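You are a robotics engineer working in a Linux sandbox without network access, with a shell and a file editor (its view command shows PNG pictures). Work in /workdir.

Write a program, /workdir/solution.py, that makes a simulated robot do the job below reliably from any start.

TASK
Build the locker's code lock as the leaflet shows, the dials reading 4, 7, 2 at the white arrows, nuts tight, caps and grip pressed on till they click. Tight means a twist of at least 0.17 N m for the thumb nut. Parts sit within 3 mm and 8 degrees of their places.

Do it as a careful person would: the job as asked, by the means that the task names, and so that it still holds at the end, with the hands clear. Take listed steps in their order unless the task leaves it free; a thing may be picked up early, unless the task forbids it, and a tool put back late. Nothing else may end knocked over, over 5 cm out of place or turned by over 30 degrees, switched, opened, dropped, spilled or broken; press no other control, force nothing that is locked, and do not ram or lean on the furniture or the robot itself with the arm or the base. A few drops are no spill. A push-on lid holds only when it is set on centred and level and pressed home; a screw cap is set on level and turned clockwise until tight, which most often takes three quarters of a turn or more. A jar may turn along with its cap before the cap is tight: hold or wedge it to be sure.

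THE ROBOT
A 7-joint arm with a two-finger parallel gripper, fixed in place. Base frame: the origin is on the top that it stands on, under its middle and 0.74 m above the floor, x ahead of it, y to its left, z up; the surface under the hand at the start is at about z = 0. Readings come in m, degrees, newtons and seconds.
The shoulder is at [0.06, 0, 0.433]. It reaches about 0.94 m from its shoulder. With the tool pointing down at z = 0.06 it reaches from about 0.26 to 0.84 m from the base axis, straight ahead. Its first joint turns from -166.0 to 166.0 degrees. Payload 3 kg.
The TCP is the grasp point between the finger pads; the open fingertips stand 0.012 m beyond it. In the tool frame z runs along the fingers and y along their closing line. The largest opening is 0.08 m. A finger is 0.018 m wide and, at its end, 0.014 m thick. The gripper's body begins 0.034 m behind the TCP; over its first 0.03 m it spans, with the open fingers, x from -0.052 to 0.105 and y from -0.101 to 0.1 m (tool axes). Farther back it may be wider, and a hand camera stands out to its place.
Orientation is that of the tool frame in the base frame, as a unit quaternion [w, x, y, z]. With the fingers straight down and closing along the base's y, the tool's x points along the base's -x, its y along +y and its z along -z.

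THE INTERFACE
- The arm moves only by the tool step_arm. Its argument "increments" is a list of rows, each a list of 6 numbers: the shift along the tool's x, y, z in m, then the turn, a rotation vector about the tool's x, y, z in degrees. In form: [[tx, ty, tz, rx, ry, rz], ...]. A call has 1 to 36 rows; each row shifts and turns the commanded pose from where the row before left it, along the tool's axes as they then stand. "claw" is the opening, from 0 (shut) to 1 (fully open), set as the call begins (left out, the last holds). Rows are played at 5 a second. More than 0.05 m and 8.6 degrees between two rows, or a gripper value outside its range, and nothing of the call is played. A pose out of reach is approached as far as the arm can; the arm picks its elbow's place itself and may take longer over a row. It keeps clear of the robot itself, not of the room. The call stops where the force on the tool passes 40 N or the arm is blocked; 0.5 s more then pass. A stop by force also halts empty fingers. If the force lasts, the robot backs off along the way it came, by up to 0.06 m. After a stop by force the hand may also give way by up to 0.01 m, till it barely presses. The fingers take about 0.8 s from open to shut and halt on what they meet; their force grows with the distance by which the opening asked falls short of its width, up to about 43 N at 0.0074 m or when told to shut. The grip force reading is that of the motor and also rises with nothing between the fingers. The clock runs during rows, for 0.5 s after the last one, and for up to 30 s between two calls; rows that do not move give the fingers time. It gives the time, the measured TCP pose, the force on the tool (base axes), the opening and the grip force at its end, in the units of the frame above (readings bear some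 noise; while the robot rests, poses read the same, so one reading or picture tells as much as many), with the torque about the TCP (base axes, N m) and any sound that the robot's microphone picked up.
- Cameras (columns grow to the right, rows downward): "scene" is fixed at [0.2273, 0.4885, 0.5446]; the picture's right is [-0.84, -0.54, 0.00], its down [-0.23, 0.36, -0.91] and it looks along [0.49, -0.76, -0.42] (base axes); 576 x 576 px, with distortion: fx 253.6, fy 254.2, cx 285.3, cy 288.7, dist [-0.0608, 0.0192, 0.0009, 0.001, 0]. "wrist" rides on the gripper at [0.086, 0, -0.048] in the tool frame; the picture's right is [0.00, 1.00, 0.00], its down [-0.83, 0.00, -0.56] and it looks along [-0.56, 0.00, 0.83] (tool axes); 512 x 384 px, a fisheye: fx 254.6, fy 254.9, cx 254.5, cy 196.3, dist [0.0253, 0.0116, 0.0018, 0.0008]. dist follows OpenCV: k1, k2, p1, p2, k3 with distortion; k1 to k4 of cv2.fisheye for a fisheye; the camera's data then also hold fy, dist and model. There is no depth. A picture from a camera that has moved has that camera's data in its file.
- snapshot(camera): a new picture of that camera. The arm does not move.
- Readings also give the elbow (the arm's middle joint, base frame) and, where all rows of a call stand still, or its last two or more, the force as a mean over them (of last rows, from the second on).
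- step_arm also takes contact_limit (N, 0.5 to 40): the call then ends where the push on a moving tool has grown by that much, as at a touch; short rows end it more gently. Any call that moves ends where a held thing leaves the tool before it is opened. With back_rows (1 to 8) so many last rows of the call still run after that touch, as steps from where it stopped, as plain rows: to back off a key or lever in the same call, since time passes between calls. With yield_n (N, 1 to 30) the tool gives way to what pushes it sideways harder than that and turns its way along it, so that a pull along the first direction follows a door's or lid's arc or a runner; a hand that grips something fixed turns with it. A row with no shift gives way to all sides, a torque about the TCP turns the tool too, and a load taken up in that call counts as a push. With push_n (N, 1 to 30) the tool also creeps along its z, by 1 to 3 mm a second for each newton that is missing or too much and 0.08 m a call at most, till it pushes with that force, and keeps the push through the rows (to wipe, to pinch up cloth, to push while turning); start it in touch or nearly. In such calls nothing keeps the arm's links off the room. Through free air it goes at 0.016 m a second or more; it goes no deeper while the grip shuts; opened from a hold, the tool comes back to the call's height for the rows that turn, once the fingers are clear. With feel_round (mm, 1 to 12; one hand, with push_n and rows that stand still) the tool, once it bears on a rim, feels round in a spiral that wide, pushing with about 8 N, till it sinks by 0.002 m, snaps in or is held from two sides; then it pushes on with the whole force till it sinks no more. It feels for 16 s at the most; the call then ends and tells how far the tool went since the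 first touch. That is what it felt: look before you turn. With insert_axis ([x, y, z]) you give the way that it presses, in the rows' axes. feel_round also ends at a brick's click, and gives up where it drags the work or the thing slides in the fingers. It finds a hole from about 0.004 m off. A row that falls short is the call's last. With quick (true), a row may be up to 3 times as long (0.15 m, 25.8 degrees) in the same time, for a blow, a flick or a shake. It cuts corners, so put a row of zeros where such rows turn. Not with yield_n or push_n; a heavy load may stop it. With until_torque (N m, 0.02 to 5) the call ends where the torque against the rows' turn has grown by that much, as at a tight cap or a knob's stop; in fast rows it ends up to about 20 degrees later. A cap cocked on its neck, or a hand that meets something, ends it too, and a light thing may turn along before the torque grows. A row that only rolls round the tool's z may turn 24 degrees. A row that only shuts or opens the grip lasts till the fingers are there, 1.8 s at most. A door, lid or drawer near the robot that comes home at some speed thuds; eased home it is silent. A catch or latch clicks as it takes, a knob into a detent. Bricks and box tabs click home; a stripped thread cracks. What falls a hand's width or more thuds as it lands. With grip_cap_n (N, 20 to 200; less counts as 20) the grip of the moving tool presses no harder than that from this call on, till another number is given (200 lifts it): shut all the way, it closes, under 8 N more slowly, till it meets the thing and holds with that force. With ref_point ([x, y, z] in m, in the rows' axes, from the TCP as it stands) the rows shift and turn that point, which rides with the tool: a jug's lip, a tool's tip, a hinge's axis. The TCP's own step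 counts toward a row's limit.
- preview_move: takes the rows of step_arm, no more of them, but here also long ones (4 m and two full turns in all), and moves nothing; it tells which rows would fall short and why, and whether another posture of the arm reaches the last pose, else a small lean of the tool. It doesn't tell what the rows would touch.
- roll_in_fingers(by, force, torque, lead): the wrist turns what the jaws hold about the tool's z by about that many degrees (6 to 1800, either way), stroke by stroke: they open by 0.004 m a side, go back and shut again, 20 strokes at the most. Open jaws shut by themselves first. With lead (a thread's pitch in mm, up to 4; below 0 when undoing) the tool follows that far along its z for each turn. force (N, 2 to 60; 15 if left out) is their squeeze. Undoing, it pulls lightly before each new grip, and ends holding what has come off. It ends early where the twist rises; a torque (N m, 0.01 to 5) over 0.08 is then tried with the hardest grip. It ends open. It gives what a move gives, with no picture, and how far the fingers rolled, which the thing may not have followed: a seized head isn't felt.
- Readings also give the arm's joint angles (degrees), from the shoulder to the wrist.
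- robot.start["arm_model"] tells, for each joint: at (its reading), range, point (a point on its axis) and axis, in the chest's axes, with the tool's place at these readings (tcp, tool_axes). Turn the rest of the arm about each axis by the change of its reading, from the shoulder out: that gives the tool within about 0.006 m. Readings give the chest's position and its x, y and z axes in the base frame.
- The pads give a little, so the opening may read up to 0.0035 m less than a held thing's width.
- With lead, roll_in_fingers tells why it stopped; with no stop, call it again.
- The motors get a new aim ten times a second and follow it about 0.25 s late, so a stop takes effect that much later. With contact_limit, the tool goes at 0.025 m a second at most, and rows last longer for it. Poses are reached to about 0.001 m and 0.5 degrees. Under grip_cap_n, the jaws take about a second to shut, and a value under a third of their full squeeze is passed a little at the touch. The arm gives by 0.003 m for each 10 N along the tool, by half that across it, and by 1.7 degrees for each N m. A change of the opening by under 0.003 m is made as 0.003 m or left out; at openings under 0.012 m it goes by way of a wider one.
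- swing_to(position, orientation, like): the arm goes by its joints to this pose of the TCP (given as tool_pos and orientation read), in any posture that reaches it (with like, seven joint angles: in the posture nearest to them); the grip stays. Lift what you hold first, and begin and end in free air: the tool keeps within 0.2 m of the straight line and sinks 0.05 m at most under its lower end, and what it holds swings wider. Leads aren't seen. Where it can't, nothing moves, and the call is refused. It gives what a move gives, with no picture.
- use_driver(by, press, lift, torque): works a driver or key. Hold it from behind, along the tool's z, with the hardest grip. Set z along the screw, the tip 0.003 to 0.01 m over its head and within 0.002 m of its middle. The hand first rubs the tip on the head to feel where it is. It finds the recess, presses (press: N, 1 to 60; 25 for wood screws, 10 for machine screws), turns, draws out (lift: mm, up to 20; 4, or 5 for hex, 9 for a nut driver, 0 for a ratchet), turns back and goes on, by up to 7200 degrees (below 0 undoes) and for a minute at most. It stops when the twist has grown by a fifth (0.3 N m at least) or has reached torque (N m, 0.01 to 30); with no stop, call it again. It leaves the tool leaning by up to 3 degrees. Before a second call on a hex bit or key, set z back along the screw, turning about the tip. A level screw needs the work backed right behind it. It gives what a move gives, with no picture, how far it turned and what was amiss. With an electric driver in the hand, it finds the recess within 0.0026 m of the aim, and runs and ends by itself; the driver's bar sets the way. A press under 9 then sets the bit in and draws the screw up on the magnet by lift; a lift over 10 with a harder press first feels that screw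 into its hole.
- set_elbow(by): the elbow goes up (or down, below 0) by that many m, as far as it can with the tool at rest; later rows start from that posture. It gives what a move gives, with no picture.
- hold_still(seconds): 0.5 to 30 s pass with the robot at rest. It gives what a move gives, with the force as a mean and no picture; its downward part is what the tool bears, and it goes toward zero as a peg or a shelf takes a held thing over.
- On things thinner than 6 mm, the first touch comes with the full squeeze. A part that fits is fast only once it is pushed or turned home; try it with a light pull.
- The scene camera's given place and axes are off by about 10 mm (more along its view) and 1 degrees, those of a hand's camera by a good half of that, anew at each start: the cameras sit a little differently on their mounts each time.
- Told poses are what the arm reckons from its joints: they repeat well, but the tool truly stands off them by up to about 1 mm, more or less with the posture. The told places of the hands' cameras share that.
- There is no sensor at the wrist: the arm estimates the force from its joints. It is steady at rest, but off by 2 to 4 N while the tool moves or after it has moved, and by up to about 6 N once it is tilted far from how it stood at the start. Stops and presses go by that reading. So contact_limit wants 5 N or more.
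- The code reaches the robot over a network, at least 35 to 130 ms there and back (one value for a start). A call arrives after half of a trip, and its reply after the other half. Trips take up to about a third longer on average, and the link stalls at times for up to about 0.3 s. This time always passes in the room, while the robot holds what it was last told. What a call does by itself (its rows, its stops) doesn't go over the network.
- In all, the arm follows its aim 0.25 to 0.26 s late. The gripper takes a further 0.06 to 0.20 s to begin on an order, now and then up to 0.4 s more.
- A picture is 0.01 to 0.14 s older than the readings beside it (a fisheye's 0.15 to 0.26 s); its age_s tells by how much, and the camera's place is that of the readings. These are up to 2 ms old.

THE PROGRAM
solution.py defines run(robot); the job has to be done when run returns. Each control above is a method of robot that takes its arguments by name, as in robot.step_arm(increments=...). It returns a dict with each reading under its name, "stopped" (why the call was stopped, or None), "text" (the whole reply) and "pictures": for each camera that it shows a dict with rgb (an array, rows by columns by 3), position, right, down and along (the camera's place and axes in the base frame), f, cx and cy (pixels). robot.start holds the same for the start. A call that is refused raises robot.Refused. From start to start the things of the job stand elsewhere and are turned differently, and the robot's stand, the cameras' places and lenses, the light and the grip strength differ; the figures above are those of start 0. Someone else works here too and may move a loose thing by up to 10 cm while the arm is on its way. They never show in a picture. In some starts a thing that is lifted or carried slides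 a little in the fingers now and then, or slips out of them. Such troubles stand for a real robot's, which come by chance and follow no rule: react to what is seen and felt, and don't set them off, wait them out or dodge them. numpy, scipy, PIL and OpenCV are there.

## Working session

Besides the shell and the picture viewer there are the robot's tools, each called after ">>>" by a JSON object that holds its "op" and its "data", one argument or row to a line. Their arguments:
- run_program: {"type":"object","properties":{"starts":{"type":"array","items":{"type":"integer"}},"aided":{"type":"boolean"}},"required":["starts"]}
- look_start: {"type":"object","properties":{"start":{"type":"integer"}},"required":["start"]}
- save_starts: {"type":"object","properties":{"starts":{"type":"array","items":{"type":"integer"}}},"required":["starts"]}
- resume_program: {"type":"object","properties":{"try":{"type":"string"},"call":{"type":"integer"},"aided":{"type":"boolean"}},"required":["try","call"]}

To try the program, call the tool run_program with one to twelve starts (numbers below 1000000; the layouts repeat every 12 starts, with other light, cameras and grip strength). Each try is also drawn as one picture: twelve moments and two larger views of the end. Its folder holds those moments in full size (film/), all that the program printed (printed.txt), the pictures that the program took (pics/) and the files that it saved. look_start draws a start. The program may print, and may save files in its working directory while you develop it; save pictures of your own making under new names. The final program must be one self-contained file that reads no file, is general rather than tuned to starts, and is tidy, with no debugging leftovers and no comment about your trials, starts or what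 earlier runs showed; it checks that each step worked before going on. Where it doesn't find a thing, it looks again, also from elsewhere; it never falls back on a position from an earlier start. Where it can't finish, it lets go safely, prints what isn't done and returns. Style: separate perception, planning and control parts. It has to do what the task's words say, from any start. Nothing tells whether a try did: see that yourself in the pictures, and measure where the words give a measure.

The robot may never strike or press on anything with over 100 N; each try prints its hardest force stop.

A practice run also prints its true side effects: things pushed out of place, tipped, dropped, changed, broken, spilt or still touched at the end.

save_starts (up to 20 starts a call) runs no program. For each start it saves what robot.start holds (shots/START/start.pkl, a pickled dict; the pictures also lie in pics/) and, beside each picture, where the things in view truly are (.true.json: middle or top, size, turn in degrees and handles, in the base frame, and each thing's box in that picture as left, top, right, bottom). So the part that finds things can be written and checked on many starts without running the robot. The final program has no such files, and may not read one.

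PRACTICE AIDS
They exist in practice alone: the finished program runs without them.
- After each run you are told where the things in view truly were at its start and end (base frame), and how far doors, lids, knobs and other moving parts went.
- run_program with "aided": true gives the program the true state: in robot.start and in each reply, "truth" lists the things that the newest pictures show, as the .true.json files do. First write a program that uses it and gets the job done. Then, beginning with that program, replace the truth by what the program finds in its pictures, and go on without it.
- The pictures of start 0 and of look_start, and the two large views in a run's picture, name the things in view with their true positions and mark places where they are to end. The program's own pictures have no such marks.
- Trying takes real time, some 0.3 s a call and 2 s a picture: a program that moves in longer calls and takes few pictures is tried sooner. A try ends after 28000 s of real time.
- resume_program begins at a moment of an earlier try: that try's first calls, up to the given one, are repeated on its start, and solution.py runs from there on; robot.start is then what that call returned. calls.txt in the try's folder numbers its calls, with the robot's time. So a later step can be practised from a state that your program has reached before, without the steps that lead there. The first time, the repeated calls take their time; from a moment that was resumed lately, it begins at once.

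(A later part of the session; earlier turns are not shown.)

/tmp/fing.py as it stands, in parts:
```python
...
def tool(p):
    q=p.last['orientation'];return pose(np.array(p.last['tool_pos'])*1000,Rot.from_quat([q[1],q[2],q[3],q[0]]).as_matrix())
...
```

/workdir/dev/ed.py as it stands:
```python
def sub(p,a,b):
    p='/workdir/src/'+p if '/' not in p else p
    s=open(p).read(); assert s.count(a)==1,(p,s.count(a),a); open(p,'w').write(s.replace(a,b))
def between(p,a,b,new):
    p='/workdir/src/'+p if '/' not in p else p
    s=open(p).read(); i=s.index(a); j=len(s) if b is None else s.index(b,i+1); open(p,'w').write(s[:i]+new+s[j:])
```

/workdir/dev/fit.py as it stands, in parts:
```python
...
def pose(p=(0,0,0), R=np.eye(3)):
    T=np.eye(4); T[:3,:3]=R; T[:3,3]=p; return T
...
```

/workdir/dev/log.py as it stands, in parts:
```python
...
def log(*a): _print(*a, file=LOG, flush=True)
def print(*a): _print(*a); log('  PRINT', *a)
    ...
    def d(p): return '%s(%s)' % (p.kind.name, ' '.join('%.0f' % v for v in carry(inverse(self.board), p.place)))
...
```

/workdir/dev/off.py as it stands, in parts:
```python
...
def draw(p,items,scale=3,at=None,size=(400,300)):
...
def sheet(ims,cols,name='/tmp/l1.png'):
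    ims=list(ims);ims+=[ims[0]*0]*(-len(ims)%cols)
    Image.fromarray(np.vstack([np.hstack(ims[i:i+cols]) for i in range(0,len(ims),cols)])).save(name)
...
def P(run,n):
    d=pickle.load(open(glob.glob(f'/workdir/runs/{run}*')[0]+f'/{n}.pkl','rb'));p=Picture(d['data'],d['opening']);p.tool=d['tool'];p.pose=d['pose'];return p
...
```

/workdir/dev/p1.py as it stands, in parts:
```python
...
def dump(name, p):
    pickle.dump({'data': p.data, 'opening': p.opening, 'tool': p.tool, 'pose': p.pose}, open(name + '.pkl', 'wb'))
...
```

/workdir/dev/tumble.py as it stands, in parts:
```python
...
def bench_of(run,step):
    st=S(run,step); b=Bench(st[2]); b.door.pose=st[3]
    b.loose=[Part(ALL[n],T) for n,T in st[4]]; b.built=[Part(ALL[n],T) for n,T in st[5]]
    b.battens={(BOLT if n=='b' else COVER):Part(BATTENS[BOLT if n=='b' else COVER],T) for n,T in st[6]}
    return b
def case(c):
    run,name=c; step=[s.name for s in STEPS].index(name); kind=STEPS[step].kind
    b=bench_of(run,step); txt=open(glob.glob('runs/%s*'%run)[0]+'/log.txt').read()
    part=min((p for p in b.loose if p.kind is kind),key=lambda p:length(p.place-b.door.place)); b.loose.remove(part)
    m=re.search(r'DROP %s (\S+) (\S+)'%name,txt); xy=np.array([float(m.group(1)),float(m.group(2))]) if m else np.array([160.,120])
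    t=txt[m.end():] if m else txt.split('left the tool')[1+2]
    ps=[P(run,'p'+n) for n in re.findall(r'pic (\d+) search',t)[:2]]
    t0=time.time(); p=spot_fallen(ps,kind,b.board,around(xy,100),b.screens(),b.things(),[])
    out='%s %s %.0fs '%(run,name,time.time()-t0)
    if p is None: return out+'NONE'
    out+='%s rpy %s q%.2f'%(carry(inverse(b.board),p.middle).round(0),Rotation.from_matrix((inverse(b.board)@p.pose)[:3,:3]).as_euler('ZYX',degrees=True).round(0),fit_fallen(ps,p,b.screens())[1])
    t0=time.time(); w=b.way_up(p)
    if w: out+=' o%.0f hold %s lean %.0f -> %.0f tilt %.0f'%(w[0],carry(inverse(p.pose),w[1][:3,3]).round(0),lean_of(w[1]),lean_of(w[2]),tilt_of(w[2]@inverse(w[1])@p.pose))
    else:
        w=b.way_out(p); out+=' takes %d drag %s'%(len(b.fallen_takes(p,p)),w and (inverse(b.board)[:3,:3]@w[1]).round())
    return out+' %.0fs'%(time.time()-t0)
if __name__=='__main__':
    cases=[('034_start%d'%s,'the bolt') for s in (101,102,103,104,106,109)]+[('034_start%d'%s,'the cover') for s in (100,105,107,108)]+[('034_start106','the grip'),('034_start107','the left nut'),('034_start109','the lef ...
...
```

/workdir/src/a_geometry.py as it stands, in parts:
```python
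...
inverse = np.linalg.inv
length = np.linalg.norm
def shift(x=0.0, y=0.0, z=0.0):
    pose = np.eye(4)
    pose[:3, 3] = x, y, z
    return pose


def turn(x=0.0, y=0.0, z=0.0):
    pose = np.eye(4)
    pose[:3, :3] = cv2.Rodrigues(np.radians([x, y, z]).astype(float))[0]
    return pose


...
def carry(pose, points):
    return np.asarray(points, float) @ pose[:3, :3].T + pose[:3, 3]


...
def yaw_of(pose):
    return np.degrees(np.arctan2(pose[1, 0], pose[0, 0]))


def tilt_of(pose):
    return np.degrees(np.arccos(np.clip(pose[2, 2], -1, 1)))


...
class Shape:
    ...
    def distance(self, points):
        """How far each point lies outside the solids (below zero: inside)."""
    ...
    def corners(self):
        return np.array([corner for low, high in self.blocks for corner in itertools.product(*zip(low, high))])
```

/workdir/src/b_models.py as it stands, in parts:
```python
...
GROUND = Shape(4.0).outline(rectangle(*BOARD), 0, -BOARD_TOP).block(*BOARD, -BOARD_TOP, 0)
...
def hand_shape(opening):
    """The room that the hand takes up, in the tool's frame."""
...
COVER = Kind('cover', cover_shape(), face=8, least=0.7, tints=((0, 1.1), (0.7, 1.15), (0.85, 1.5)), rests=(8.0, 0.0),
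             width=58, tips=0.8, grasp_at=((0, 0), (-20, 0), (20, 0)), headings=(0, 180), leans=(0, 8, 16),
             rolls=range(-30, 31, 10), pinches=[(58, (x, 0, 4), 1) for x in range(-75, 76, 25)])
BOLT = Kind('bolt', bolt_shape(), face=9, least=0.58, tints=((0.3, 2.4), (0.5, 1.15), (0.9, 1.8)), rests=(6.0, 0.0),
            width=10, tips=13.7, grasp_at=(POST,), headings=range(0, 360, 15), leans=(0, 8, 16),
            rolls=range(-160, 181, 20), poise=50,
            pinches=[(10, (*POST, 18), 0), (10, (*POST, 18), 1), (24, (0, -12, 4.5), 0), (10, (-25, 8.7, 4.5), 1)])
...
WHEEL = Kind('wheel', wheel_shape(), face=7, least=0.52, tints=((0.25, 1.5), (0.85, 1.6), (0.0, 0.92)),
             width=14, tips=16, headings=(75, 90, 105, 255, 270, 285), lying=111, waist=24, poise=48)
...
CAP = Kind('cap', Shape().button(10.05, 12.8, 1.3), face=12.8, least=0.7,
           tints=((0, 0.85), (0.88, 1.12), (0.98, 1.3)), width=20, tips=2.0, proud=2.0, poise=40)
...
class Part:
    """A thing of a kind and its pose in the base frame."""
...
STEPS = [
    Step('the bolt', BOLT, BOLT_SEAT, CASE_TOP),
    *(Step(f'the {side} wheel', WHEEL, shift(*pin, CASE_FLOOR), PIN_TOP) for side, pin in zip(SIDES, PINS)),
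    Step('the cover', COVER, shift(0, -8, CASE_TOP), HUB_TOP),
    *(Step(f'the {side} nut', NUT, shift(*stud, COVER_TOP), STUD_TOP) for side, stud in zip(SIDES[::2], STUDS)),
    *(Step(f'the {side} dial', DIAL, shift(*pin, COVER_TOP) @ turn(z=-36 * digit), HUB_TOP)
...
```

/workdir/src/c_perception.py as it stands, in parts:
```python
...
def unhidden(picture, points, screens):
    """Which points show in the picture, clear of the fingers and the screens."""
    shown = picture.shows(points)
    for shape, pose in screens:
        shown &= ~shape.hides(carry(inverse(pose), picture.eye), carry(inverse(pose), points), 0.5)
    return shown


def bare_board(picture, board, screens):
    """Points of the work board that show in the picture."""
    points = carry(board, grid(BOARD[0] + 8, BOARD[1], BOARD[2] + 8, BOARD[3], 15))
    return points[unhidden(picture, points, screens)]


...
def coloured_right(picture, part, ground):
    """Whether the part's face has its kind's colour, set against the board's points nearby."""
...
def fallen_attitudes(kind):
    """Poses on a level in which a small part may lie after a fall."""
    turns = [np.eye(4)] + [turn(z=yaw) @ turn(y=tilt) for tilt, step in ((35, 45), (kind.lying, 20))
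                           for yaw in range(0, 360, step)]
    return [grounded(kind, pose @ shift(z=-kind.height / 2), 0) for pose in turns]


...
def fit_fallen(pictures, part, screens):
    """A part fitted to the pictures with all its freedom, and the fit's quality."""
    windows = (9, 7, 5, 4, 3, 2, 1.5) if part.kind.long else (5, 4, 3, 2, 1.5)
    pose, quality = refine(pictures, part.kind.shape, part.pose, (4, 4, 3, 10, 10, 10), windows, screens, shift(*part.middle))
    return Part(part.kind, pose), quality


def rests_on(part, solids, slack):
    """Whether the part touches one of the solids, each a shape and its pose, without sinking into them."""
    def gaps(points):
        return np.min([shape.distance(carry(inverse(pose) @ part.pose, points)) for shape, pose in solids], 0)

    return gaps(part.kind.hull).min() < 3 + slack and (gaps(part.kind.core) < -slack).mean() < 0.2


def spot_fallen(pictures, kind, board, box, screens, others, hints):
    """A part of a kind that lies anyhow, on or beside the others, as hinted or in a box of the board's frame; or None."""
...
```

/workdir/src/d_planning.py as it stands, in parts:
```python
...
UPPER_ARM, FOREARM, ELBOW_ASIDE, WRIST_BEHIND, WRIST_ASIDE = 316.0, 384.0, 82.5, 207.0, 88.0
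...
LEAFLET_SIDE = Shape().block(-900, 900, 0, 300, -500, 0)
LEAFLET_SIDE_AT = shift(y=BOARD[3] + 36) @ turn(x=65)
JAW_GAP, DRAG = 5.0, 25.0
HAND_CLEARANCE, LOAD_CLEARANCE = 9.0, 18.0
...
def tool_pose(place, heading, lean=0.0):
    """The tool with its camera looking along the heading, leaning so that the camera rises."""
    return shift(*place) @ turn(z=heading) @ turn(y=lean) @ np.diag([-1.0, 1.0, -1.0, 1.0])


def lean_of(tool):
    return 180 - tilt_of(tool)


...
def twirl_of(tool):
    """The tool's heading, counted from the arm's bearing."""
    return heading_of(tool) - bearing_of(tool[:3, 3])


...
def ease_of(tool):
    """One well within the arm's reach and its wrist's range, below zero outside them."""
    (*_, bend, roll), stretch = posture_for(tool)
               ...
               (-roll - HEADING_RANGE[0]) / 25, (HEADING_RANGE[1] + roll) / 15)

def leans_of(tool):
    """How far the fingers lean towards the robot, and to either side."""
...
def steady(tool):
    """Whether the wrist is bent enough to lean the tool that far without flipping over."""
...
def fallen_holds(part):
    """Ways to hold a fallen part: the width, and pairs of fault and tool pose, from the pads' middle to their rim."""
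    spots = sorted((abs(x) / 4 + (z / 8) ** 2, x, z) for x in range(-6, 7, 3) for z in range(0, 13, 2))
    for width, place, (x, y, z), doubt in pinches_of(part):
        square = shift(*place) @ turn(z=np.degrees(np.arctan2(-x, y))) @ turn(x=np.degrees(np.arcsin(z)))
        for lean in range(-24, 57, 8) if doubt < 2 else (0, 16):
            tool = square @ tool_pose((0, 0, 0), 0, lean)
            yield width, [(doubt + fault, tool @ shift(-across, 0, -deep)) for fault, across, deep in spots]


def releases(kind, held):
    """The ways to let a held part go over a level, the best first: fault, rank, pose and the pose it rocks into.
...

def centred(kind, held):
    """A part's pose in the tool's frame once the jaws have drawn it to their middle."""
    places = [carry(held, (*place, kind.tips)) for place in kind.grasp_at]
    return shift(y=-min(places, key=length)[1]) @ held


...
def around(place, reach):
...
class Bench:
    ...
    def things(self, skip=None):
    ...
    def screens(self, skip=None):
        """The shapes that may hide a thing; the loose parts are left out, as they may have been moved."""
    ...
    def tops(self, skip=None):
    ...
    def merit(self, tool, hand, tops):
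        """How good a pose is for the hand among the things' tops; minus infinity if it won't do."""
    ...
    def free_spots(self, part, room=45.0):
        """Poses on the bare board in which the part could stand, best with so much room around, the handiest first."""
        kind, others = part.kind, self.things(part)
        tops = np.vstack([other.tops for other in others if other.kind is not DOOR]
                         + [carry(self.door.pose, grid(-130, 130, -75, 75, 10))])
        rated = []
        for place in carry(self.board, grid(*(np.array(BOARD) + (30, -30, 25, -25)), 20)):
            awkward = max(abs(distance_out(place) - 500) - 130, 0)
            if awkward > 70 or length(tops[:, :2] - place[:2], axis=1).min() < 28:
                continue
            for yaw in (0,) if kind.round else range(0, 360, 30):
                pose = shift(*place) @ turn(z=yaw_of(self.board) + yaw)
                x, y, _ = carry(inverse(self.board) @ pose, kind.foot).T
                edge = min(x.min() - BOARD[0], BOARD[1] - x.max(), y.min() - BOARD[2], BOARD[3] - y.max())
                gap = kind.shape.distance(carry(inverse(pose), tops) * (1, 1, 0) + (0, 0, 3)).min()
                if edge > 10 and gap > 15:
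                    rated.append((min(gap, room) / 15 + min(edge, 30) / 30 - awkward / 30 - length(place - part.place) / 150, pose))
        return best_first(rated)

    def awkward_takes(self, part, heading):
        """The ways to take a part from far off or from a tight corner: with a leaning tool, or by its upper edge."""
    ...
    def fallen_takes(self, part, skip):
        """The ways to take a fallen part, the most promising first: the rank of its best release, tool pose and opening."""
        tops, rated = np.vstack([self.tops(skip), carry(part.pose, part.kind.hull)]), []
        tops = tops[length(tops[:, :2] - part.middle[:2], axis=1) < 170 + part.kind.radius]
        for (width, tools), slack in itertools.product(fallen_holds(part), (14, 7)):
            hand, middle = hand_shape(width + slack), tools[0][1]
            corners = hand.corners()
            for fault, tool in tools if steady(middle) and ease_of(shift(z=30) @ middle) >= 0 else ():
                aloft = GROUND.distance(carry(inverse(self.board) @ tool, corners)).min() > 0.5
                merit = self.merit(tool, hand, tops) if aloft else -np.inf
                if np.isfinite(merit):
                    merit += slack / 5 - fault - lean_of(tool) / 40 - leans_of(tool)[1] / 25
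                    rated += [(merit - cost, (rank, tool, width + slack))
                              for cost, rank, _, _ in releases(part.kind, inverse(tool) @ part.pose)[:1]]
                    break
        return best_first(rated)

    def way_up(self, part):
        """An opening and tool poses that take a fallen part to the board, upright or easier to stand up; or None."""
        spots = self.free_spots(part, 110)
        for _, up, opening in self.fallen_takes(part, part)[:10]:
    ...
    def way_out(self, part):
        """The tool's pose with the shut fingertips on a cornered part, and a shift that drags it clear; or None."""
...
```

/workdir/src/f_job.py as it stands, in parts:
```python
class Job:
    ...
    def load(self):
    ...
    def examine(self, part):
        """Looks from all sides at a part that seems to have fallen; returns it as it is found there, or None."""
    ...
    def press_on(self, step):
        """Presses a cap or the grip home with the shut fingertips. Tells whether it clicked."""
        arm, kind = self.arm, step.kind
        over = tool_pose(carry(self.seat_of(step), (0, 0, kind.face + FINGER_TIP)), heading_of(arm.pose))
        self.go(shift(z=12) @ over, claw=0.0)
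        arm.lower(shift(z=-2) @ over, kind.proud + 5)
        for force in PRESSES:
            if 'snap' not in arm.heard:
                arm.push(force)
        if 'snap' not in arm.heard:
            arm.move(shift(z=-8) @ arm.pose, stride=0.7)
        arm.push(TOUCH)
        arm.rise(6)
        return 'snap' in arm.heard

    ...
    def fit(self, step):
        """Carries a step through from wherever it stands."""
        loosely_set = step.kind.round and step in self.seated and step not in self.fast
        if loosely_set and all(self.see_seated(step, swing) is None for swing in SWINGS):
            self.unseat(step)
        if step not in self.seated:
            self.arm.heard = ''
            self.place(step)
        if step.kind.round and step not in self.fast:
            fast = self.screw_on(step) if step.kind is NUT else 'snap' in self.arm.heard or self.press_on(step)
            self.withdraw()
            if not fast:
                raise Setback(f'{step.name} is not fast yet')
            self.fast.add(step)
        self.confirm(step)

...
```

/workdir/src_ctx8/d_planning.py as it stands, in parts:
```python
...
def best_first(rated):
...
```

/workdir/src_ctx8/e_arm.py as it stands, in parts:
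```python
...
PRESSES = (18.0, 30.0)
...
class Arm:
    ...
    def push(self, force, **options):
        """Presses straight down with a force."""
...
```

```bash
cd /workdir; cp -r src src_ctx9a; echo ---110; awk '/DROP/{f=1} f' runs/035_start110/log.txt | cut -c1-200 | head -24; echo ---105; awk '/DROP the cover/{f=1} f' runs/035_start105/log.txt | grep -E "FALLEN.* 3 |WAYUP|sink|SETB" | cut -c1-200 | head -20; echo ---102; awk '/DROP the middle wheel/{f=1} f' runs/035_start102/log.txt | grep -E "FALLEN.* 3 |WAYUP|sink|SETB|!!" | cut -c1-170 | head -50
```

```text
---110
  DROP the bolt -26.2 -21.9 77.9
  SETBACK dropped on purpose
  PRINT the bolt: dropped on purpose
STEP 0 the bolt call~53 t 128.1
  pic 14 search c55 J 23 10 -5 154 2 16 -149
  pic 15 search c59 J 18 20 -1 149 1 11 71
    FALLEN bolt 2 -17.6 -15.8 40.9 tilt 19 q 0.72
  pic 16 examine c61 J 20 15 -1 145 0 19 74
  pic 17 examine c65 J 12 14 3 146 -2 19 -50
  pic 18 examine c69 J 16 18 0 140 -1 22 -169
    FALLEN bolt 3 -17.6 -15.8 40.7 tilt 18 q 0.77
  PRINT a bolt has fallen and is taken up again
    WAYUP bolt -17.6 -15.8 40.7 tilt 18 o24 492.3 111.0 52.9 h45(rel 30) lean 20 -> 538.3 -30.6 31.1 h15(rel 19) lean 8 tilt 0
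    !! t220 stopped in row 3: the force on the tool passed its limit at 40 N (the readings are from after the stop); the commanded pose is now the measured one [] op 24.1 at 493.4 111.2 90.4
  SETBACK stopped in row 3: the force on the tool passed its limit at 40 N (the readings are from after the stop); the commanded pose is now the measured one
  PRINT the bolt: stopped in row 3: the force on the tool passed its limit at 40 N (the readings are from after the stop); the commanded pose is now the measured one
STEP 0 the bolt call~74 t 221.1
  pic 19 search c76 J 16 19 3 139 -3 22 -23
  pic 20 search c80 J 15 23 1 141 -1 16 -147
    FALLEN bolt 2 -17.6 -15.3 41.0 tilt 20 q 0.73
  pic 21 examine c82 J 16 18 -1 141 1 21 -150
  pic 22 examine c86 J 20 15 -1 145 1 20 74
  pic 23 examine c90 J 13 14 2 146 -1 19 -49
    FALLEN bolt 3 -17.5 -15.7 40.4 tilt 19 q 0.72
---105
  SETBACK dropped on purpose
    FALLEN cover 3 36.8 42.2 27.5 tilt 19 q 0.88
    WAYUP cover 36.8 42.2 27.5 tilt 19 o72 314.3 377.8 43.0 h90(rel 34) lean 21 -> 421.2 544.3 25.3 h90(rel 33) lean 8 tilt 0
    sink 6.0 err 0.4 0.3 8.2 F 1.3 1.0 1.4 stop
    sink 6.0 err 0.5 0.1 8.1 F 1.0 1.8 0.6 stop
  SETBACK the fingers met something beside the cover
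    FALLEN cover 3 36.9 42.4 27.7 tilt 20 q 0.91
    WAYUP cover 36.9 42.4 27.7 tilt 20 o72 314.4 377.7 43.1 h90(rel 34) lean 21 -> 421.2 544.3 25.3 h90(rel 33) lean 8 tilt 0
    sink 6.0 err 0.6 0.1 7.6 F 1.0 0.7 -0.2 stop
    sink 6.0 err 0.5 -0.1 7.7 F 1.7 2.0 -0.2 stop
  SETBACK the fingers met something beside the cover
    FALLEN cover 3 36.9 42.4 27.4 tilt 20 q 0.91
    WAYUP cover 36.9 42.4 27.4 tilt 20 o72 314.3 300.3 43.2 h90(rel 40) lean 25 -> 181.4 607.5 26.1 h90(rel 11) lean 16 tilt 0
    sink 6.0 err 0.5 0.0 9.0 F 1.8 2.9 0.6 stop
    sink 6.0 err 0.8 0.2 8.7 F 1.4 0.3 1.3 stop
  SETBACK the fingers met something beside the cover
    FALLEN cover 3 36.9 42.3 27.6 tilt 20 q 0.91
    WAYUP cover 36.9 42.3 27.6 tilt 20 o72 314.3 377.7 43.0 h90(rel 34) lean 21 -> 421.2 544.3 25.3 h90(rel 33) lean 8 tilt 0
    sink 6.0 err 0.5 -0.1 8.4 F 2.9 2.4 0.0 stop
    sink 6.0 err 0.3 0.0 8.4 F 1.3 3.2 0.4 stop
---102
  SETBACK dropped on purpose
    FALLEN wheel 3 None
  SETBACK the wheel does not stand where it was seen
    FALLEN wheel 3 -144.5 29.6 12.4 tilt 111 q 0.74
    WAYUP wheel -144.5 29.6 12.4 tilt 111 o54 518.8 -295.8 26.9 h3(rel 36) lean 0 -> 410.0 -405.3 27.1 h-23(rel 26) lean 0 tilt 111
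    sink 6.0 err -0.2 0.1 -0.9 F 1.7 0.3 0.7 
    sink 6.0 err 0.2 -0.0 1.8 F 0.8 0.8 1.2 stop
    FALLEN wheel 3 -33.5 136.1 12.3 tilt 111 q 0.71
    WAYUP wheel -33.5 136.1 12.3 tilt 111 o28 412.3 -399.2 26.3 h-98(rel -49) lean 8 -> 550.5 -186.6 41.0 h-30(rel -9) lean 60 tilt 43
    !! t658 stopped in row 1: the held thing left the tool; the commanded pose is now the measured one [] op 27.8 at 411.7 -398.6 47.9
    sink 6.0 err -0.6 0.6 21.6 F 0.8 0.4 0.7 stop
    sink 6.0 err -0.4 0.5 19.9 F 0.6 -0.5 -0.1 stop
  SETBACK the fingers met something beside the wheel
    FALLEN wheel 3 -31.6 136.7 12.3 tilt 112 q 0.74
    WAYUP wheel -31.6 136.7 12.3 tilt 112 o28 410.7 -400.0 26.3 h-101(rel -52) lean 8 -> 550.0 -187.2 41.0 h-26(rel -5) lean 60 tilt 44
    sink 6.0 err -0.6 -0.0 18.6 F 0.2 0.5 0.8 stop
    sink 6.0 err -0.8 -0.1 18.5 F 0.1 0.7 1.2 stop
  SETBACK the fingers met something beside the wheel
    FALLEN wheel 3 -28.6 136.0 12.3 tilt 111 q 0.72
    WAYUP wheel -28.6 136.0 12.3 tilt 111 o28 408.0 -399.4 26.3 h-104(rel -55) lean 8 -> 550.3 -186.8 41.0 h-29(rel -8) lean 60 tilt 43
    sink 6.0 err 0.1 0.2 17.6 F 0.7 -0.2 -0.4 stop
    sink 6.0 err -0.5 0.1 16.6 F 0.5 -1.2 0.4 stop
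  SETBACK the fingers met something beside the wheel
    FALLEN wheel 3 -31.8 137.0 12.0 tilt 112 q 0.73
    WAYUP wheel -31.8 137.0 12.0 tilt 112 o28 411.2 -397.8 25.6 h81(rel 129) lean 0 -> 356.0 -399.4 26.0 h71(rel 124) lean 0 tilt 112
    sink 6.0 err 0.4 -0.2 -0.4 F 1.3 -0.3 0.0 
    sink 6.0 err -0.1 0.7 2.1 F 0.2 0.9 0.0 stop
  SETBACK the wheel does not stand where it was seen
    FALLEN wheel 3 23.9 135.7 12.3 tilt 111 q 0.66
    WAYUP wheel 23.9 135.7 12.3 tilt 111 o28 356.9 -399.0 26.0 h70(rel 123) lean 0 -> 392.8 -396.9 26.3 h79(rel 130) lean 0 tilt 111
    sink 6.0 err 0.2 -0.0 -0.3 F 0.4 -0.9 0.9 
    sink 6.0 err 0.3 -0.0 2.6 F 1.0 1.0 0.7 stop
  SETBACK the wheel does not stand where it was seen
    FALLEN wheel 3 -13.0 135.5 12.1 tilt 112 q 0.73
    WAYUP wheel -13.0 135.5 12.1 tilt 112 o28 392.7 -397.1 25.7 h78(rel 129) lean 0 -> 374.1 -398.0 26.1 h76(rel 128) lean 0 tilt 112
    sink 6.0 err 0.4 0.2 -1.0 F 1.4 -1.1 1.3 
    sink 6.0 err -0.5 0.7 1.4 F -0.1 0.3 -0.8 stop
  SETBACK the wheel does not stand where it was seen
    FALLEN wheel 3 6.5 135.3 12.0 tilt 112 q 0.72
    WAYUP wheel 6.5 135.3 12.0 tilt 112 o28 373.6 -397.7 25.6 h75(rel 127) lean 0 -> 409.2 -395.9 26.0 h89(rel 137) lean 0 tilt 112
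    sink 6.0 err -0.2 0.1 0.1 F 0.6 0.2 0.4 
    sink 6.0 err -0.3 0.4 2.3 F 1.1 0.5 0.9 stop
  SETBACK the wheel does not stand where it was seen
    FALLEN wheel 3 -30.3 135.3 11.8 tilt 113 q 0.73
    WAYUP wheel -30.3 135.3 11.8 tilt 113 o28 408.8 -396.2 25.2 h87(rel 136) lean 0 -> 444.4 -395.0 26.0 h101(rel 147) lean 0 tilt 113
    sink 6.0 err -0.0 -0.2 -0.5 F 1.4 0.2 0.8 
    sink 6.0 err -0.4 -0.3 2.0 F 1.5 1.3 0.3 stop
  SETBACK the wheel does not stand where it was seen
    FALLEN wheel 3 -67.3 135.7 12.6 tilt 112 q 0.73
    WAYUP wheel -67.3 135.7 12.6 tilt 112 o28 444.1 -395.3 26.2 h101(rel 147) lean 0 -> 386.6 -396.7 26.0 h95(rel 146) lean 0 tilt 112
```

```bash
cd /workdir; echo ---104; awk '/DROP the left wheel/{f=1} f' runs/035_start104/log.txt | grep -E "DROP|STEP|FALLEN|WAYUP|SETB|!!|gone" | cut -c1-170 | awk '{if($0==p){n++}else{if(n)print "   x"n+1; print; n=0}; p=$0}' | head -40; echo ---108;  awk '/DROP the left cap/{f=1} f' runs/035_start108/log.txt | grep -E "DROP|STEP|FALLEN|WAYUP|SETB|!!|gone" | cut -c1-170 | head -12; echo ---107; grep -B6 -A3 "SETBACK the hand does not" runs/035_start107/log.txt | cut -c1-200; echo ---109; awk '/STEP 12/{f=1} f' runs/035_start109/log.txt | head -22 | cut -c1-150;  echo ---103; grep -B12 "could not be read" runs/035_start103/log.txt | cut -c1-150 | head -14
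```

```text
---104
  DROP the left wheel -96.1 9.0 66.5
  SETBACK dropped on purpose
STEP 1 the left wheel call~117 t 308.8
    FALLEN wheel 2 None
    gone ['dial(260 60 0)'] new ['dial(269 59 -0)']
    FALLEN wheel 2 None
   x5
    FALLEN wheel 2 -297.8 135.6 7.7 tilt 122 q 0.77
    FALLEN wheel 3 None
    FALLEN wheel 2 None
    FALLEN wheel 2 -73.5 -150.7 -2.7 tilt 106 q 0.62
    FALLEN wheel 3 None
    FALLEN wheel 2 None
   x2
    gone ['dial(269 59 -0)'] new ['dial(260 61 -0)']
    FALLEN wheel 2 None
   x3
  SETBACK the left wheel would not go in
STEP 1 the left wheel call~357 t 1301.9
    FALLEN wheel 2 None
    gone ['dial(259 60 -0)'] new ['dial(251 63 -0)']
    gone ['dial(251 63 -0)'] new ['dial(260 60 -0)']
    gone ['wheel(-49 152 -0)'] new ['wheel(-55 150 0)']
    FALLEN wheel 2 None
    gone ['wheel(-55 150 0)'] new ['wheel(-48 152 -0)']
    FALLEN wheel 2 None
    FALLEN wheel 2 -82.8 -148.8 -8.1 tilt 108 q 0.62
    FALLEN wheel 3 None
    FALLEN wheel 2 None
    FALLEN wheel 2 -298.0 124.9 7.2 tilt 123 q 0.77
    FALLEN wheel 3 -247.7 138.0 11.0 tilt 51 q 0.77
    WAYUP wheel -247.7 138.0 11.0 tilt 51 o28 807.4 30.1 28.7 h3(rel 1) lean 0 -> 456.5 17.7 37.0 h-6(rel -8) lean 52 tilt 1
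  SETBACK the fingers missed the wheel
---108
  DROP the left cap 60.9 8.6 76.4
  SETBACK dropped on purpose
STEP 10 the left cap call~462 t 1085.4
    FALLEN cap 2 None
    FALLEN cap 2 None
    FALLEN cap 2 29.4 6.4 53.6 tilt 104 q 0.73
    FALLEN cap 3 None
    FALLEN cap 2 60.1 210.8 -2.1 tilt 87 q 0.85
    FALLEN cap 3 60.5 210.3 -3.5 tilt 95 q 0.88
    WAYUP cap 59.8 211.4 -3.6 tilt 85 None
  SETBACK the cap lies where it cannot be taken
STEP 10 the left cap call~551 t 1434.8
---107
    sink 6.0 err 0.1 -0.7 14.4 F 1.1 0.3 -0.4 stop
    sink 6.0 err 0.0 0.2 14.2 F 0.9 0.1 0.4 stop
    sink 6.0 err 0.2 0.3 14.3 F -0.3 1.0 0.8 stop
    sink 6.0 err 0.2 -0.0 14.2 F -0.5 -0.4 -1.0 stop
    sink 6.0 err -0.1 -0.1 14.2 F 1.4 0.8 0.7 stop
    sink 6.0 err 0.6 0.1 2.3 F -0.3 -0.1 1.2 stop
  SETBACK the hand does not get high enough to swing
  PRINT the middle dial: the hand does not get high enough to swing
STEP 8 the middle dial call~354 t 765.5
  SETBACK the hand does not get high enough to swing
  PRINT the middle dial: the hand does not get high enough to swing
STEP 8 the middle dial call~360 t 770.3
    SWING from 46.7 22.1 22.0 118.9 164.8 -32.7 -143.7 to 68.2 7.4 -1.6 129.3 0.3 43.3 -16.0 off 0.4
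---109
STEP 12 the right cap call~622 t 1558.9
  pic 124 inspect c624 J 52 26 1 150 -15 19 -3
    fit stands_upright 0.0 -0.0 0.0 0.0 0.0 0.0 q 0.86
  pic 125 grasp c626 J 54 36 -7 164 -12 -20 4
    fit fit_standing -0.1 0.2 0.3 -0.0 0.0 0.0 q 0.94
    sink 6.0 err -0.6 -0.2 0.2 F 1.7 -1.1 2.2 
  pic 126 aim c633 J 7 30 12 137 -24 15 -31
    held -0.5 -0.0 14.2 change -0.0 0.1 -0.1 -0.0 0.0 -0.0 q 0.97
    see_door 0.1 -0.1 0.1 -0.0 0.0 0.2 q 0.87
    sink 6.0 err 0.1 -0.1 3.3 F 0.7 -0.9 1.3 stop
    !! t1596 stopped in row 4: the force on the tool changed by as much as was asked; the commanded pose now lies on the row's line, as far along as t
    sink 6.0 err 0.4 0.1 3.4 F -0.1 -0.1 2.5 stop
    push 6.0 {} 0.1 0.1 -0.1 F -0.9 -0.5 5.2
  pic 127 see_seated c647 J 5 26 16 137 -21 19 -32
    see_door -0.0 0.0 -0.1 0.0 -0.0 -0.1 q 0.91
    fit see_seated -0.1 0.1 1.4 -0.0 -0.0 -0.0 q 0.90
    fit see_seated -0.1 0.1 0.4 -0.0 -0.0 -0.0 q 0.90
    fit see_seated -0.1 0.1 -0.6 -0.0 -0.0 -0.0 q 0.90
STEP 13 the grip call~647 t 1603.1
  pic 128 inspect c651 J 26 66 -7 68 -12 42 -99
    fit stands_upright -0.0 0.0 0.0 0.0 0.0 0.0 q 0.94
    ASIDE grip
---103
    sink 6.0 err -0.1 0.2 1.8 F -0.3 0.5 1.1 stop
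  pic 25 see_seated c114 J 33 33 -5 129 -22 28 -38
    see_door 0.1 -0.3 -0.1 0.0 -0.0 0.0 q 0.89
    fit see_seated 0.4 -0.1 0.3 -0.0 -0.0 0.0 q 0.92
    orient -0.0 0.0 0.0 -0.0 -0.0 0.0
STEP 2 the middle wheel call~114 t 289.3
  pic 26 search c116 J 25 7 9 160 -4 14 -50
    gone [] new ['wheel(-137 138 -0)']
  pic 27 inspect c118 J 41 26 -9 151 -35 14 -20
    orient False
  pic 28 inspect c120 J 70 32 -38 154 -82 -4 -10
    orient False
  SETBACK the turn of the wheel could not be read
  PRINT the middle wheel: the turn of the wheel could not be read
```

```bash
cd /workdir; grep "t1596" runs/035_start109/log.txt | cut -c150-330; grep -h -A9 -E "^STEP 1[012]" /dev/null; for d in runs/033_start5[2-6] runs/035_start109; do awk '/^STEP 1[0-3]/{printf "\n%s:", $2} /^STEP 1[0-3]/{f=1} f&&/push/{printf " push%s dz%s",$2,$6} f&&/snap/{printf " SNAP"} f&&/fit see_seated/{if(!s){printf " z%s",$5}; s=1} /^STEP/{s=0}' $d/log.txt; done; echo; cat > /tmp/v.py <<'EOF'
exec(open('/workdir/dev/tumble.py').read().split('def case')[0])
run='035_start104'; b=bench_of(run,1); txt=open('runs/%s/log.txt'%run).read().split('DROP the left wheel')[1]
part=min((p for p in b.loose if p.kind is WHEEL),key=lambda p:length(p.place-b.door.place)); b.loose.remove(part)
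ns=re.findall(r'pic (\d+) search',txt)[:2]; ps=[P(run,'p'+n) for n in ns]; true=np.array([615,142,48.])
fits=[fit_fallen(ps,Part(WHEEL,shift(*true)@turn(z=y)@turn(y=t)@turn(z=yy)@shift(z=-16.5)),b.screens()) for y in range(0,360,45) for t in (0,20,35) for yy in (0,90,180,270)]
fits.sort(key=lambda f:-f[1]); p,q=fits[0]
print(ns,[round(f[1],2) for f in fits[:8]],carry(inverse(b.board),p.middle),tilt_of(p.pose))
solids=[(GROUND,b.board)]+[(o.kind.shape,o.pose) for o in b.things()]
print(unhidden(ps[0],carry(p.pose,WHEEL.swatch),b.screens()).mean(),coloured_right(ps[0],p,bare_board(ps[0],b.board,b.screens())),rests_on(p,solids,1.5),rests_on(p,solids,4))
sheet([draw(x,it,3,true,(400,300)) for x in ps for it in ([],[(WHEEL.shape,p.pose)])],4)
EOF
OMP_NUM_THREADS=1 python3 /tmp/v.py
```

```text
the tool got ['heard: snap'] op 0.0 at 504.5 184.1 89.1

10: SNAP push18.0 dz-1.2 push6.0 dz0.1 z0.3
11: push18.0 dz-0.4 SNAP push30.0 dz-1.0 push6.0 dz0.2 z0.2
12: push18.0 dz-0.4 SNAP push30.0 dz-1.4 push6.0 dz0.2 z0.1
13: push18.0 dz-0.3 SNAP push30.0 dz-1.0 push6.0 dz0.2 z2.9 z0.4 z0.3 z0.3
10: SNAP push18.0 dz-1.4 push6.0 dz0.1 z0.1
11: push18.0 dz-0.3 SNAP push30.0 dz-1.2 push6.0 dz0.3 z0.1
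12: push18.0 dz-0.4 SNAP push30.0 dz-1.0 push6.0 dz0.3 z-0.3
13: SNAP push18.0 dz-1.5 push6.0 dz0.0 z1.4 z0.4 z0.3 z0.4
10: push18.0 dz-0.4 SNAP push30.0 dz-1.2 push6.0 dz0.3 z-0.1
11: push18.0 dz-0.4 SNAP push30.0 dz-1.2 push6.0 dz0.3 z-0.1
12: push18.0 dz-0.5 SNAP push30.0 dz-0.8 push6.0 dz0.2 z-0.2
13: push18.0 dz-0.3 SNAP push30.0 dz-1.3 push6.0 dz0.2 z-1.3 z0.3 z0.3 z0.3
10: push18.0 dz-0.5 SNAP push30.0 dz-0.9 push6.0 dz0.3 z0.2
11: SNAP push18.0 dz-1.5 push6.0 dz0.2 z0.3
12: push18.0 dz-0.5 SNAP push30.0 dz-1.0 push6.0 dz0.2 z0.1
13: push18.0 dz-0.5 SNAP push30.0 dz-1.0 push6.0 dz0.2 z2.5
13: z2.4 z0.5 z0.5 z0.4
10: SNAP push18.0 dz-1.1 push6.0 dz0.1 z0.2
11: SNAP push18.0 dz-1.3 push6.0 dz0.1 z0.3
12: push18.0 dz-0.4 SNAP push30.0 dz-1.3 push6.0 dz0.2 z-0.1
13: SNAP push18.0 dz-1.2 push6.0 dz0.1 z0.4 z0.3 z0.3 z0.3
10:
10:
10:
10: push18.0 dz-0.4 SNAP push30.0 dz-1.1 push6.0 dz0.3 z0.1
11: push18.0 dz-0.4 SNAP push30.0 dz-0.9 push6.0 dz0.2 z0.2
12: SNAP push6.0 dz-0.1 z1.4
13:
13: push18.0 dz-0.3 SNAP push30.0 dz-1.1 push6.0 dz0.2 z1.0 z0.5 z0.3 z0.4
['26', '27'] [np.float64(0.53), np.float64(0.53), np.float64(0.52), np.float64(0.52), np.float64(0.52), np.float64(0.52), np.float64(0.49), np.float64(0.49)] [-56.16  15.84  36.18] 36.74849594783871
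0.8197674418604651 True True True
```

View /tmp/l1.png

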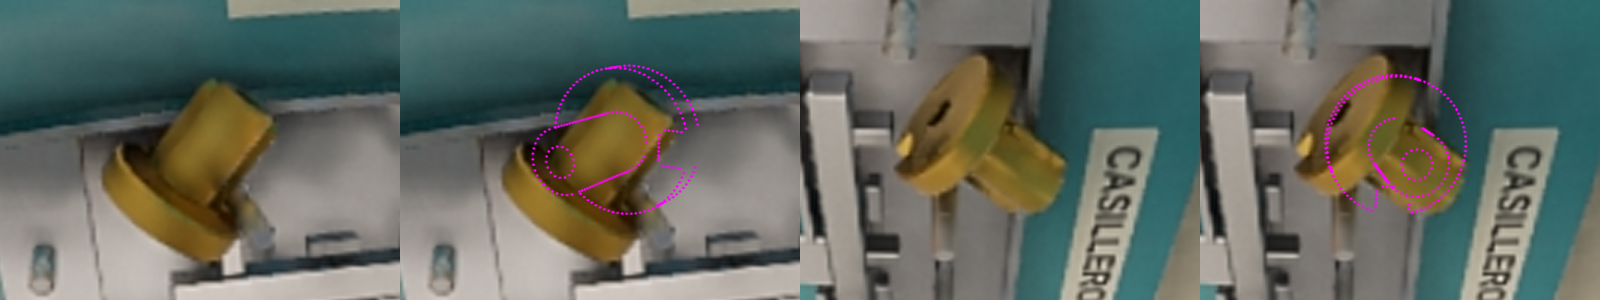

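```bash
cd /workdir; python3 - <<'EOF'
exec(open('dev/ed.py').read())
sub('f_job.py',"""        for force in PRESSES:
            if 'snap' not in arm.heard:
                arm.push(force)
        if 'snap' not in arm.heard:
""","""        for force in PRESSES:
            arm.push(force)
            if 'snap' in arm.heard:
                break
        else:
""")
sub('f_job.py',"else 'snap' in self.arm.heard or self.press_on(step)","else self.press_on(step)")
sub('c_perception.py',"((35, 45), (kind.lying, 20))","((35, 45), (70, 30), (kind.lying, 20))")
sub('d_planning.py',"""                merit = self.merit(tool, hand, tops) if aloft else -np.inf
                if np.isfinite(merit):
""","""                merit = self.merit(tool, hand, tops) if aloft else -np.inf
                if np.isfinite(merit) and way_down_free(tool, hand, tops):
""")
sub('d_planning.py',"""def centred(kind, held):""",'''def way_down_free(tool, hand, tops):
    """Whether the hand misses the things' tops while it sinks straight down to a pose."""
    near = tops[length(tops[:, :2] - tool[:2, 3], axis=1) < 80]
    return all(hand.distance(carry(inverse(shift(z=lift) @ tool), near)).min() > 0.3 for lift in range(4, 45, 4))


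def centred(kind, held):''')
EOF
cat > dev/tumble2.py <<'EOF'
exec(open('/workdir/dev/tumble.py').read().split('def case')[0])
def case(c):
    run,name,k=c; step=[s.name for s in STEPS].index(name); kind=STEPS[step].kind
    b=bench_of(run,step); txt=open(glob.glob('runs/%s*'%run)[0]+'/log.txt').read().split('DROP '+name)[1]
    part=min((p for p in b.loose if p.kind is kind),key=lambda p:length(p.place-b.door.place)); b.loose.remove(part)
    t0=time.time()
    if k is None:
        ps=[P(run,'p'+n) for n in re.findall(r'pic (\d+) search',txt)[:2]]; xy=np.array([float(v) for v in txt.split()[:2]]); reach=100
    else:
        m=list(re.finditer(r'pic (\d+) examine.*\n.*pic (\d+) examine.*\n.*pic (\d+) examine.*\n *FALLEN .* 3 (\S+) (\S+) \S+ tilt',txt))[k]
        ps=[P(run,'p'+m.group(i)) for i in (1,2,3)]; xy=np.array([float(m.group(4)),float(m.group(5))]); reach=20
    p=spot_fallen(ps,kind,b.board,around(xy,reach),b.screens(),b.things(),[])
    out='%s %s %.0fs '%(run,name,time.time()-t0)
    if p is None: return out+'NONE'
    pickle.dump(p.pose,open('/tmp/pose_%s.pkl'%run,'wb'))
    out+='%s rpy %s q%.2f'%(carry(inverse(b.board),p.middle).round(0),Rotation.from_matrix((inverse(b.board)@p.pose)[:3,:3]).as_euler('ZYX',degrees=True).round(0),fit_fallen(ps,p,b.screens())[1])
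    t0=time.time(); w=b.way_up(p)
    if w: out+=' o%.0f hold %s lean %.0f h%.0f -> %.0f tilt %.0f'%(w[0],carry(inverse(p.pose),w[1][:3,3]).round(0),lean_of(w[1]),twirl_of(w[1]),lean_of(w[2]),tilt_of(w[2]@inverse(w[1])@p.pose))
    else:
        w=b.way_out(p); out+=' takes %d drag %s'%(len(b.fallen_takes(p,p)),w and (inverse(b.board)[:3,:3]@w[1]).round())
    return out+' %.0fs'%(time.time()-t0)
if __name__=='__main__':
    cases=[('035_start110','the bolt',0),('035_start105','the cover',0),('035_start102','the middle wheel',1),('035_start108','the left cap',0),('035_start104','the left wheel',None)]
    with Pool(2) as pool:
        for o in pool.imap(case,cases): print(o,flush=True)
EOF
OMP_NUM_THREADS=1 python3 dev/tumble2.py
```

```text
035_start110 the bolt 16s [-18. -16.  41.] rpy [ -1.  -0. -18.] q0.77 o24 hold [25.  7. 24.] lean 0 h-60 -> 16 tilt 2 6s
035_start105 the cover 16s [37. 42. 27.] rpy [  0.  -0. -19.] q0.88 o72 hold [-19.   0.  10.] lean 19 h33 -> 0 tilt 0 5s
035_start102 the middle wheel 8s [-34. 136.  12.] rpy [  82.   69. -178.] q0.72 o28 hold [-9. -0. 19.] lean 8 h-49 -> 60 tilt 43 2s
035_start108 the left cap 4s [ 60. 212.  -5.] rpy [-60.  84.  -2.] q0.88 takes 0 drag None 1s
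035_start104 the left wheel 17s NONE
```

```bash
cd /workdir; cat > /tmp/v.py <<'EOF'
exec(open('/workdir/dev/tumble.py').read().split('def case')[0])
for run,step,kind in (('035_start105',4,COVER),('035_start102',2,WHEEL),('035_start110',0,BOLT)):
    b=bench_of(run,step); part=min((p for p in b.loose if p.kind is kind),key=lambda p:length(p.place-b.door.place)); b.loose.remove(part)
    p=Part(kind,pickle.load(open('/tmp/pose_%s.pkl'%run,'rb'))); o,up,down=b.way_up(p)
    hand=hand_shape(o); tops=np.vstack([b.tops(),carry(p.pose,kind.hull)])
    for lift in range(0,30,4):
        T=shift(z=lift)@up; d=hand.distance(carry(inverse(T),tops)); i=d.argmin()
        print(run,lift,'%.1f'%d[i],carry(inverse(b.board),tops[i]).round(),'in tool',carry(inverse(T),tops[i]).round(1),'own' if i>=len(b.tops()) else '')
    print('tips',[carry(inverse(b.board)@up,(0,y,12)).round(1) for y in (-o/2-14,-o/2,o/2,o/2+14)])
b=bench_of('035_start108',10); p=Part(CAP,pickle.load(open('/tmp/pose_035_start108.pkl','rb')))
print(carry(inverse(b.board)@p.pose,CAP.hull).min(0))
for h in range(-180,180,30):
    T=tool_pose(p.middle+(0,0,7),yaw_of(b.board)+h); hand=hand_shape(34); c=carry(T,hand.corners()); w=carry(T,[(0,0,-WRIST_BEHIND)])
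    tl=LEAFLET_SIDE.distance(carry(inverse(b.board @ LEAFLET_SIDE_AT), np.vstack([w, c])))
    print(h,'ease %.1f'%ease_of(T),'wrist %.0f corner %.0f'%(tl[0]-WRIST_ASIDE,tl.min()),'ground %.1f'%GROUND.distance(carry(inverse(b.board),c)).min())
EOF
OMP_NUM_THREADS=1 python3 /tmp/v.py
```

```text
035_start105 0 0.9 [26. 74. 13.] in tool [  7.9 -35.1   8.5] 
035_start105 4 0.3 [26. 74. 13.] in tool [  7.9 -36.4  12.3] 
035_start105 8 2.5 [ 6.  0. 49.] in tool [-11.5  44.2   6.8] 
035_start105 12 2.5 [ 6.  0. 49.] in tool [-11.5  42.9  10.6] 
035_start105 16 2.7 [ 6.  5. 49.] in tool [-11.5  37.5  12.9] 
035_start105 20 5.3 [ 6.  5. 49.] in tool [-11.5  36.1  16.7] 
035_start105 24 6.1 [ 3.  4. 59.] in tool [-15.1  38.9  11.9] 
035_start105 28 7.1 [ 3.  4. 59.] in tool [-15.1  37.6  15.6] 
tips [array([17.8, 87.4,  5.1]), array([17.8, 74.2,  9.8]), array([17.8,  6.3, 33.8]), array([17.8, -6.9, 38.4])]
035_start102 0 2.4 [-47. 144.  24.] in tool [-11.4  14.2  -3. ] own
035_start102 4 1.9 [-47. 144.  24.] in tool [-10.9  14.2   1. ] own
035_start102 8 1.3 [-47. 144.  24.] in tool [-10.3  14.2   5. ] own
035_start102 12 0.7 [-47. 144.  24.] in tool [-9.7 14.2  8.9] own
035_start102 16 0.9 [-47. 144.  24.] in tool [-9.2 14.2 12.9] own
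035_start102 20 3.0 [-21. 138.  27.] in tool [ -8.  -11.8  14. ] own
035_start102 24 6.2 [-44. 142.  27.] in tool [-7.3 11.4 17.6] own
035_start102 28 9.1 [-24. 144.  32.] in tool [-13.1  -8.4  17.9] own
tips [array([ -6.7, 127.2,   7.8]), array([-20.4, 129.6,   7.8]), array([-48. , 134.5,   7.8]), array([-61.8, 136.9,   7.8])]
035_start110 0 0.9 [47.  1. 59.] in tool [ -8.4 -39.7 -13.1] 
035_start110 4 3.6 [-3.  1. 59.] in tool [-7.9 10.3 -9.2] 
035_start110 8 1.6 [-3.  1. 59.] in tool [-7.9 10.4 -5.2] 
035_start110 12 1.6 [-3.  1. 59.] in tool [-7.9 10.4 -1.2] 
035_start110 16 1.6 [-3.  1. 59.] in tool [-7.9 10.4  2.8] 
035_start110 20 1.6 [-3.  1. 59.] in tool [-7.9 10.4  6.8] 
035_start110 24 1.6 [-3.  1. 59.] in tool [-7.9 10.4 10.8] 
035_start110 28 3.3 [-3.  1. 59.] in tool [-7.9 10.4 14.8] 
tips [array([33.5, -7.4, 33.9]), array([19.5, -7.3, 33.9]), array([-4.5, -7.1, 33.8]), array([-18.5,  -6.9,  33.8])]
[ 48.3  201.72 -14.96]
-180 ease 1.0 wrist 18 corner -56 ground -2.5
-150 ease 1.0 wrist 18 corner -54 ground -2.5
-120 ease 1.0 wrist 18 corner -60 ground -2.5
-90 ease 1.0 wrist 18 corner -67 ground 2.5
-60 ease 1.0 wrist 18 corner -60 ground -2.5
-30 ease -0.0 wrist 18 corner -54 ground -2.5
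0 ease -0.9 wrist 18 corner -56 ground -2.5
30 ease 0.3 wrist 18 corner -54 ground -2.5
60 ease 1.0 wrist 18 corner -29 ground -2.5
90 ease 1.0 wrist 18 corner -11 ground 2.5
120 ease 1.0 wrist 18 corner -29 ground -2.5
150 ease 1.0 wrist 18 corner -54 ground -2.5
```

```bash
cd /workdir; python3 - <<'EOF'
exec(open('dev/ed.py').read())
sub('d_planning.py',"if doubt < 2 else (0, 16):","if doubt < 2 else (0, 16, -12):")
between('d_planning.py',"def way_down_free","def centred",'''def gap_on_way_down(tool, hand, tops):
    """How near the hand comes to the things' tops while it sinks straight down to a pose."""
    near = carry(inverse(tool), tops[length(tops[:, :2] - tool[:2, 3], axis=1) < 80])
    return hand.distance(np.vstack([near - lift * tool[2, :3] for lift in range(0, 45, 3)])).min()


''')
between('d_planning.py',"        for (width, tools), slack in itertools.product(fallen_holds(part), (14, 7)):","        return best_first(rated)\n\n    def way_up",'''        for (width, tools), slack in itertools.product(fallen_holds(part), (14, 7)):
            hand, middle, ways = hand_shape(width + slack), tools[0][1], []
            corners = hand.corners()
            for fault, tool in tools if steady(middle) and ease_of(shift(z=30) @ middle) >= 0 else ():
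                aloft = GROUND.distance(carry(inverse(self.board) @ tool, corners)).min() > 0.5
                merit = self.merit(tool, hand, tops) if aloft else -np.inf
                gap = gap_on_way_down(tool, hand, tops) if np.isfinite(merit) else 0
                if gap > 0.3:
                    ways.append((merit + 2.5 * min(gap, SAFE_GAP) - fault, tool))
                if gap > SAFE_GAP:
                    break
            for merit, tool in sorted(ways, key=lambda way: -way[0])[:1]:
                merit += slack / 5 - lean_of(tool) / 40 - leans_of(tool)[1] / 25
                rated += [(merit - cost, (rank, tool, width + slack))
                          for cost, rank, _, _ in releases(part.kind, inverse(tool) @ part.pose)[:1]]
''')
sub('d_planning.py',"JAW_GAP, DRAG = 5.0, 25.0","JAW_GAP, SAFE_GAP, DRAG = 5.0, 2.5, 25.0")
EOF
OMP_NUM_THREADS=1 python3 dev/tumble2.py; cat > /tmp/v.py <<'EOF'
exec(open('/workdir/dev/tumble.py').read().split('def case')[0])
run='035_start104'; b=bench_of(run,1); txt=open('runs/%s/log.txt'%run).read().split('DROP the left wheel')[1]
part=min((p for p in b.loose if p.kind is WHEEL),key=lambda p:length(p.place-b.door.place)); b.loose.remove(part)
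ns=re.findall(r'pic (\d+) search',txt)[:2]; ps=[P(run,'p'+n) for n in ns]; true=np.array([615,142,48.])
fits=[fit_fallen(ps,Part(WHEEL,shift(*true)@turn(z=y)@turn(y=t)@turn(z=yy)@shift(z=-16.5)),b.screens()) for y in range(0,360,30) for t in (60,80,100,120) for yy in (0,90,180,270)]
fits.sort(key=lambda f:-f[1]); p,q=fits[0]
print(ns,[round(float(f[1]),2) for f in fits[:8]],carry(inverse(b.board),p.middle),tilt_of(p.pose))
solids=[(GROUND,b.board)]+[(o.kind.shape,o.pose) for o in b.things()]
print(unhidden(ps[0],carry(p.pose,WHEEL.swatch),b.screens()).mean(),coloured_right(ps[0],p,bare_board(ps[0],b.board,b.screens())),rests_on(p,solids,1.5),rests_on(p,solids,4))
Q=[];_ff=fit_fallen
def fit_fallen(*a):
    r=_ff(*a);Q.append(r);return r
spot_fallen(ps,WHEEL,b.board,around((-96,9),100),b.screens(),b.things(),[])
Q.sort(key=lambda f:-f[1]); print([((f[0].middle-p.middle).round(),round(tilt_of(f[0].pose)),round(float(f[1]),2)) for f in Q[:8]])
sheet([draw(x,it,3,true,(400,300)) for x in ps for it in ([(WHEEL.shape,Q[0][0].pose)],[(WHEEL.shape,p.pose)])],4)
EOF
OMP_NUM_THREADS=1 python3 /tmp/v.py
```

```text
035_start110 the bolt 16s [-18. -16.  41.] rpy [ -1.  -0. -18.] q0.77 o38 hold [  0. -16.  16.] lean 0 h-64 -> 16 tilt 2 16s
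035_start105 the cover 17s [37. 42. 27.] rpy [  0.  -0. -19.] q0.88 o72 hold [-19.  -0.  16.] lean 19 h33 -> 0 tilt 0 7s
035_start102 the middle wheel 9s [-34. 136.  12.] rpy [  82.   69. -178.] q0.72 o50 hold [-2. -3. 15.] lean 12 h-64 -> 60 tilt 42 2s
035_start108 the left cap 5s [ 60. 212.  -5.] rpy [-60.  84.  -2.] q0.88 o38 hold [-8. -1.  8.] lean 12 h-39 -> 52 tilt 35 1s
035_start104 the left wheel 18s NONE
['26', '27'] [0.72, 0.69, 0.69, 0.69, 0.58, 0.58, 0.57, 0.56] [-55.31  13.54  35.68] 83.60008877067743
0.9941860465116279 True True True
[(array([132.,  61., -19.]), 2, 0.75), (array([132.,  62., -19.]), 2, 0.74), (array([ -4.,  11., -21.]), 111, 0.7), (array([127.,  56., -18.]), 27, 0.67), (array([135.,  70., -39.]), 126, 0.66), (array([142.,  74., -43.]), 111, 0.66), (array([ -0.,   5., -10.]), 118, 0.65), (array([ -0.,   5., -10.]), 118, 0.65)]
```

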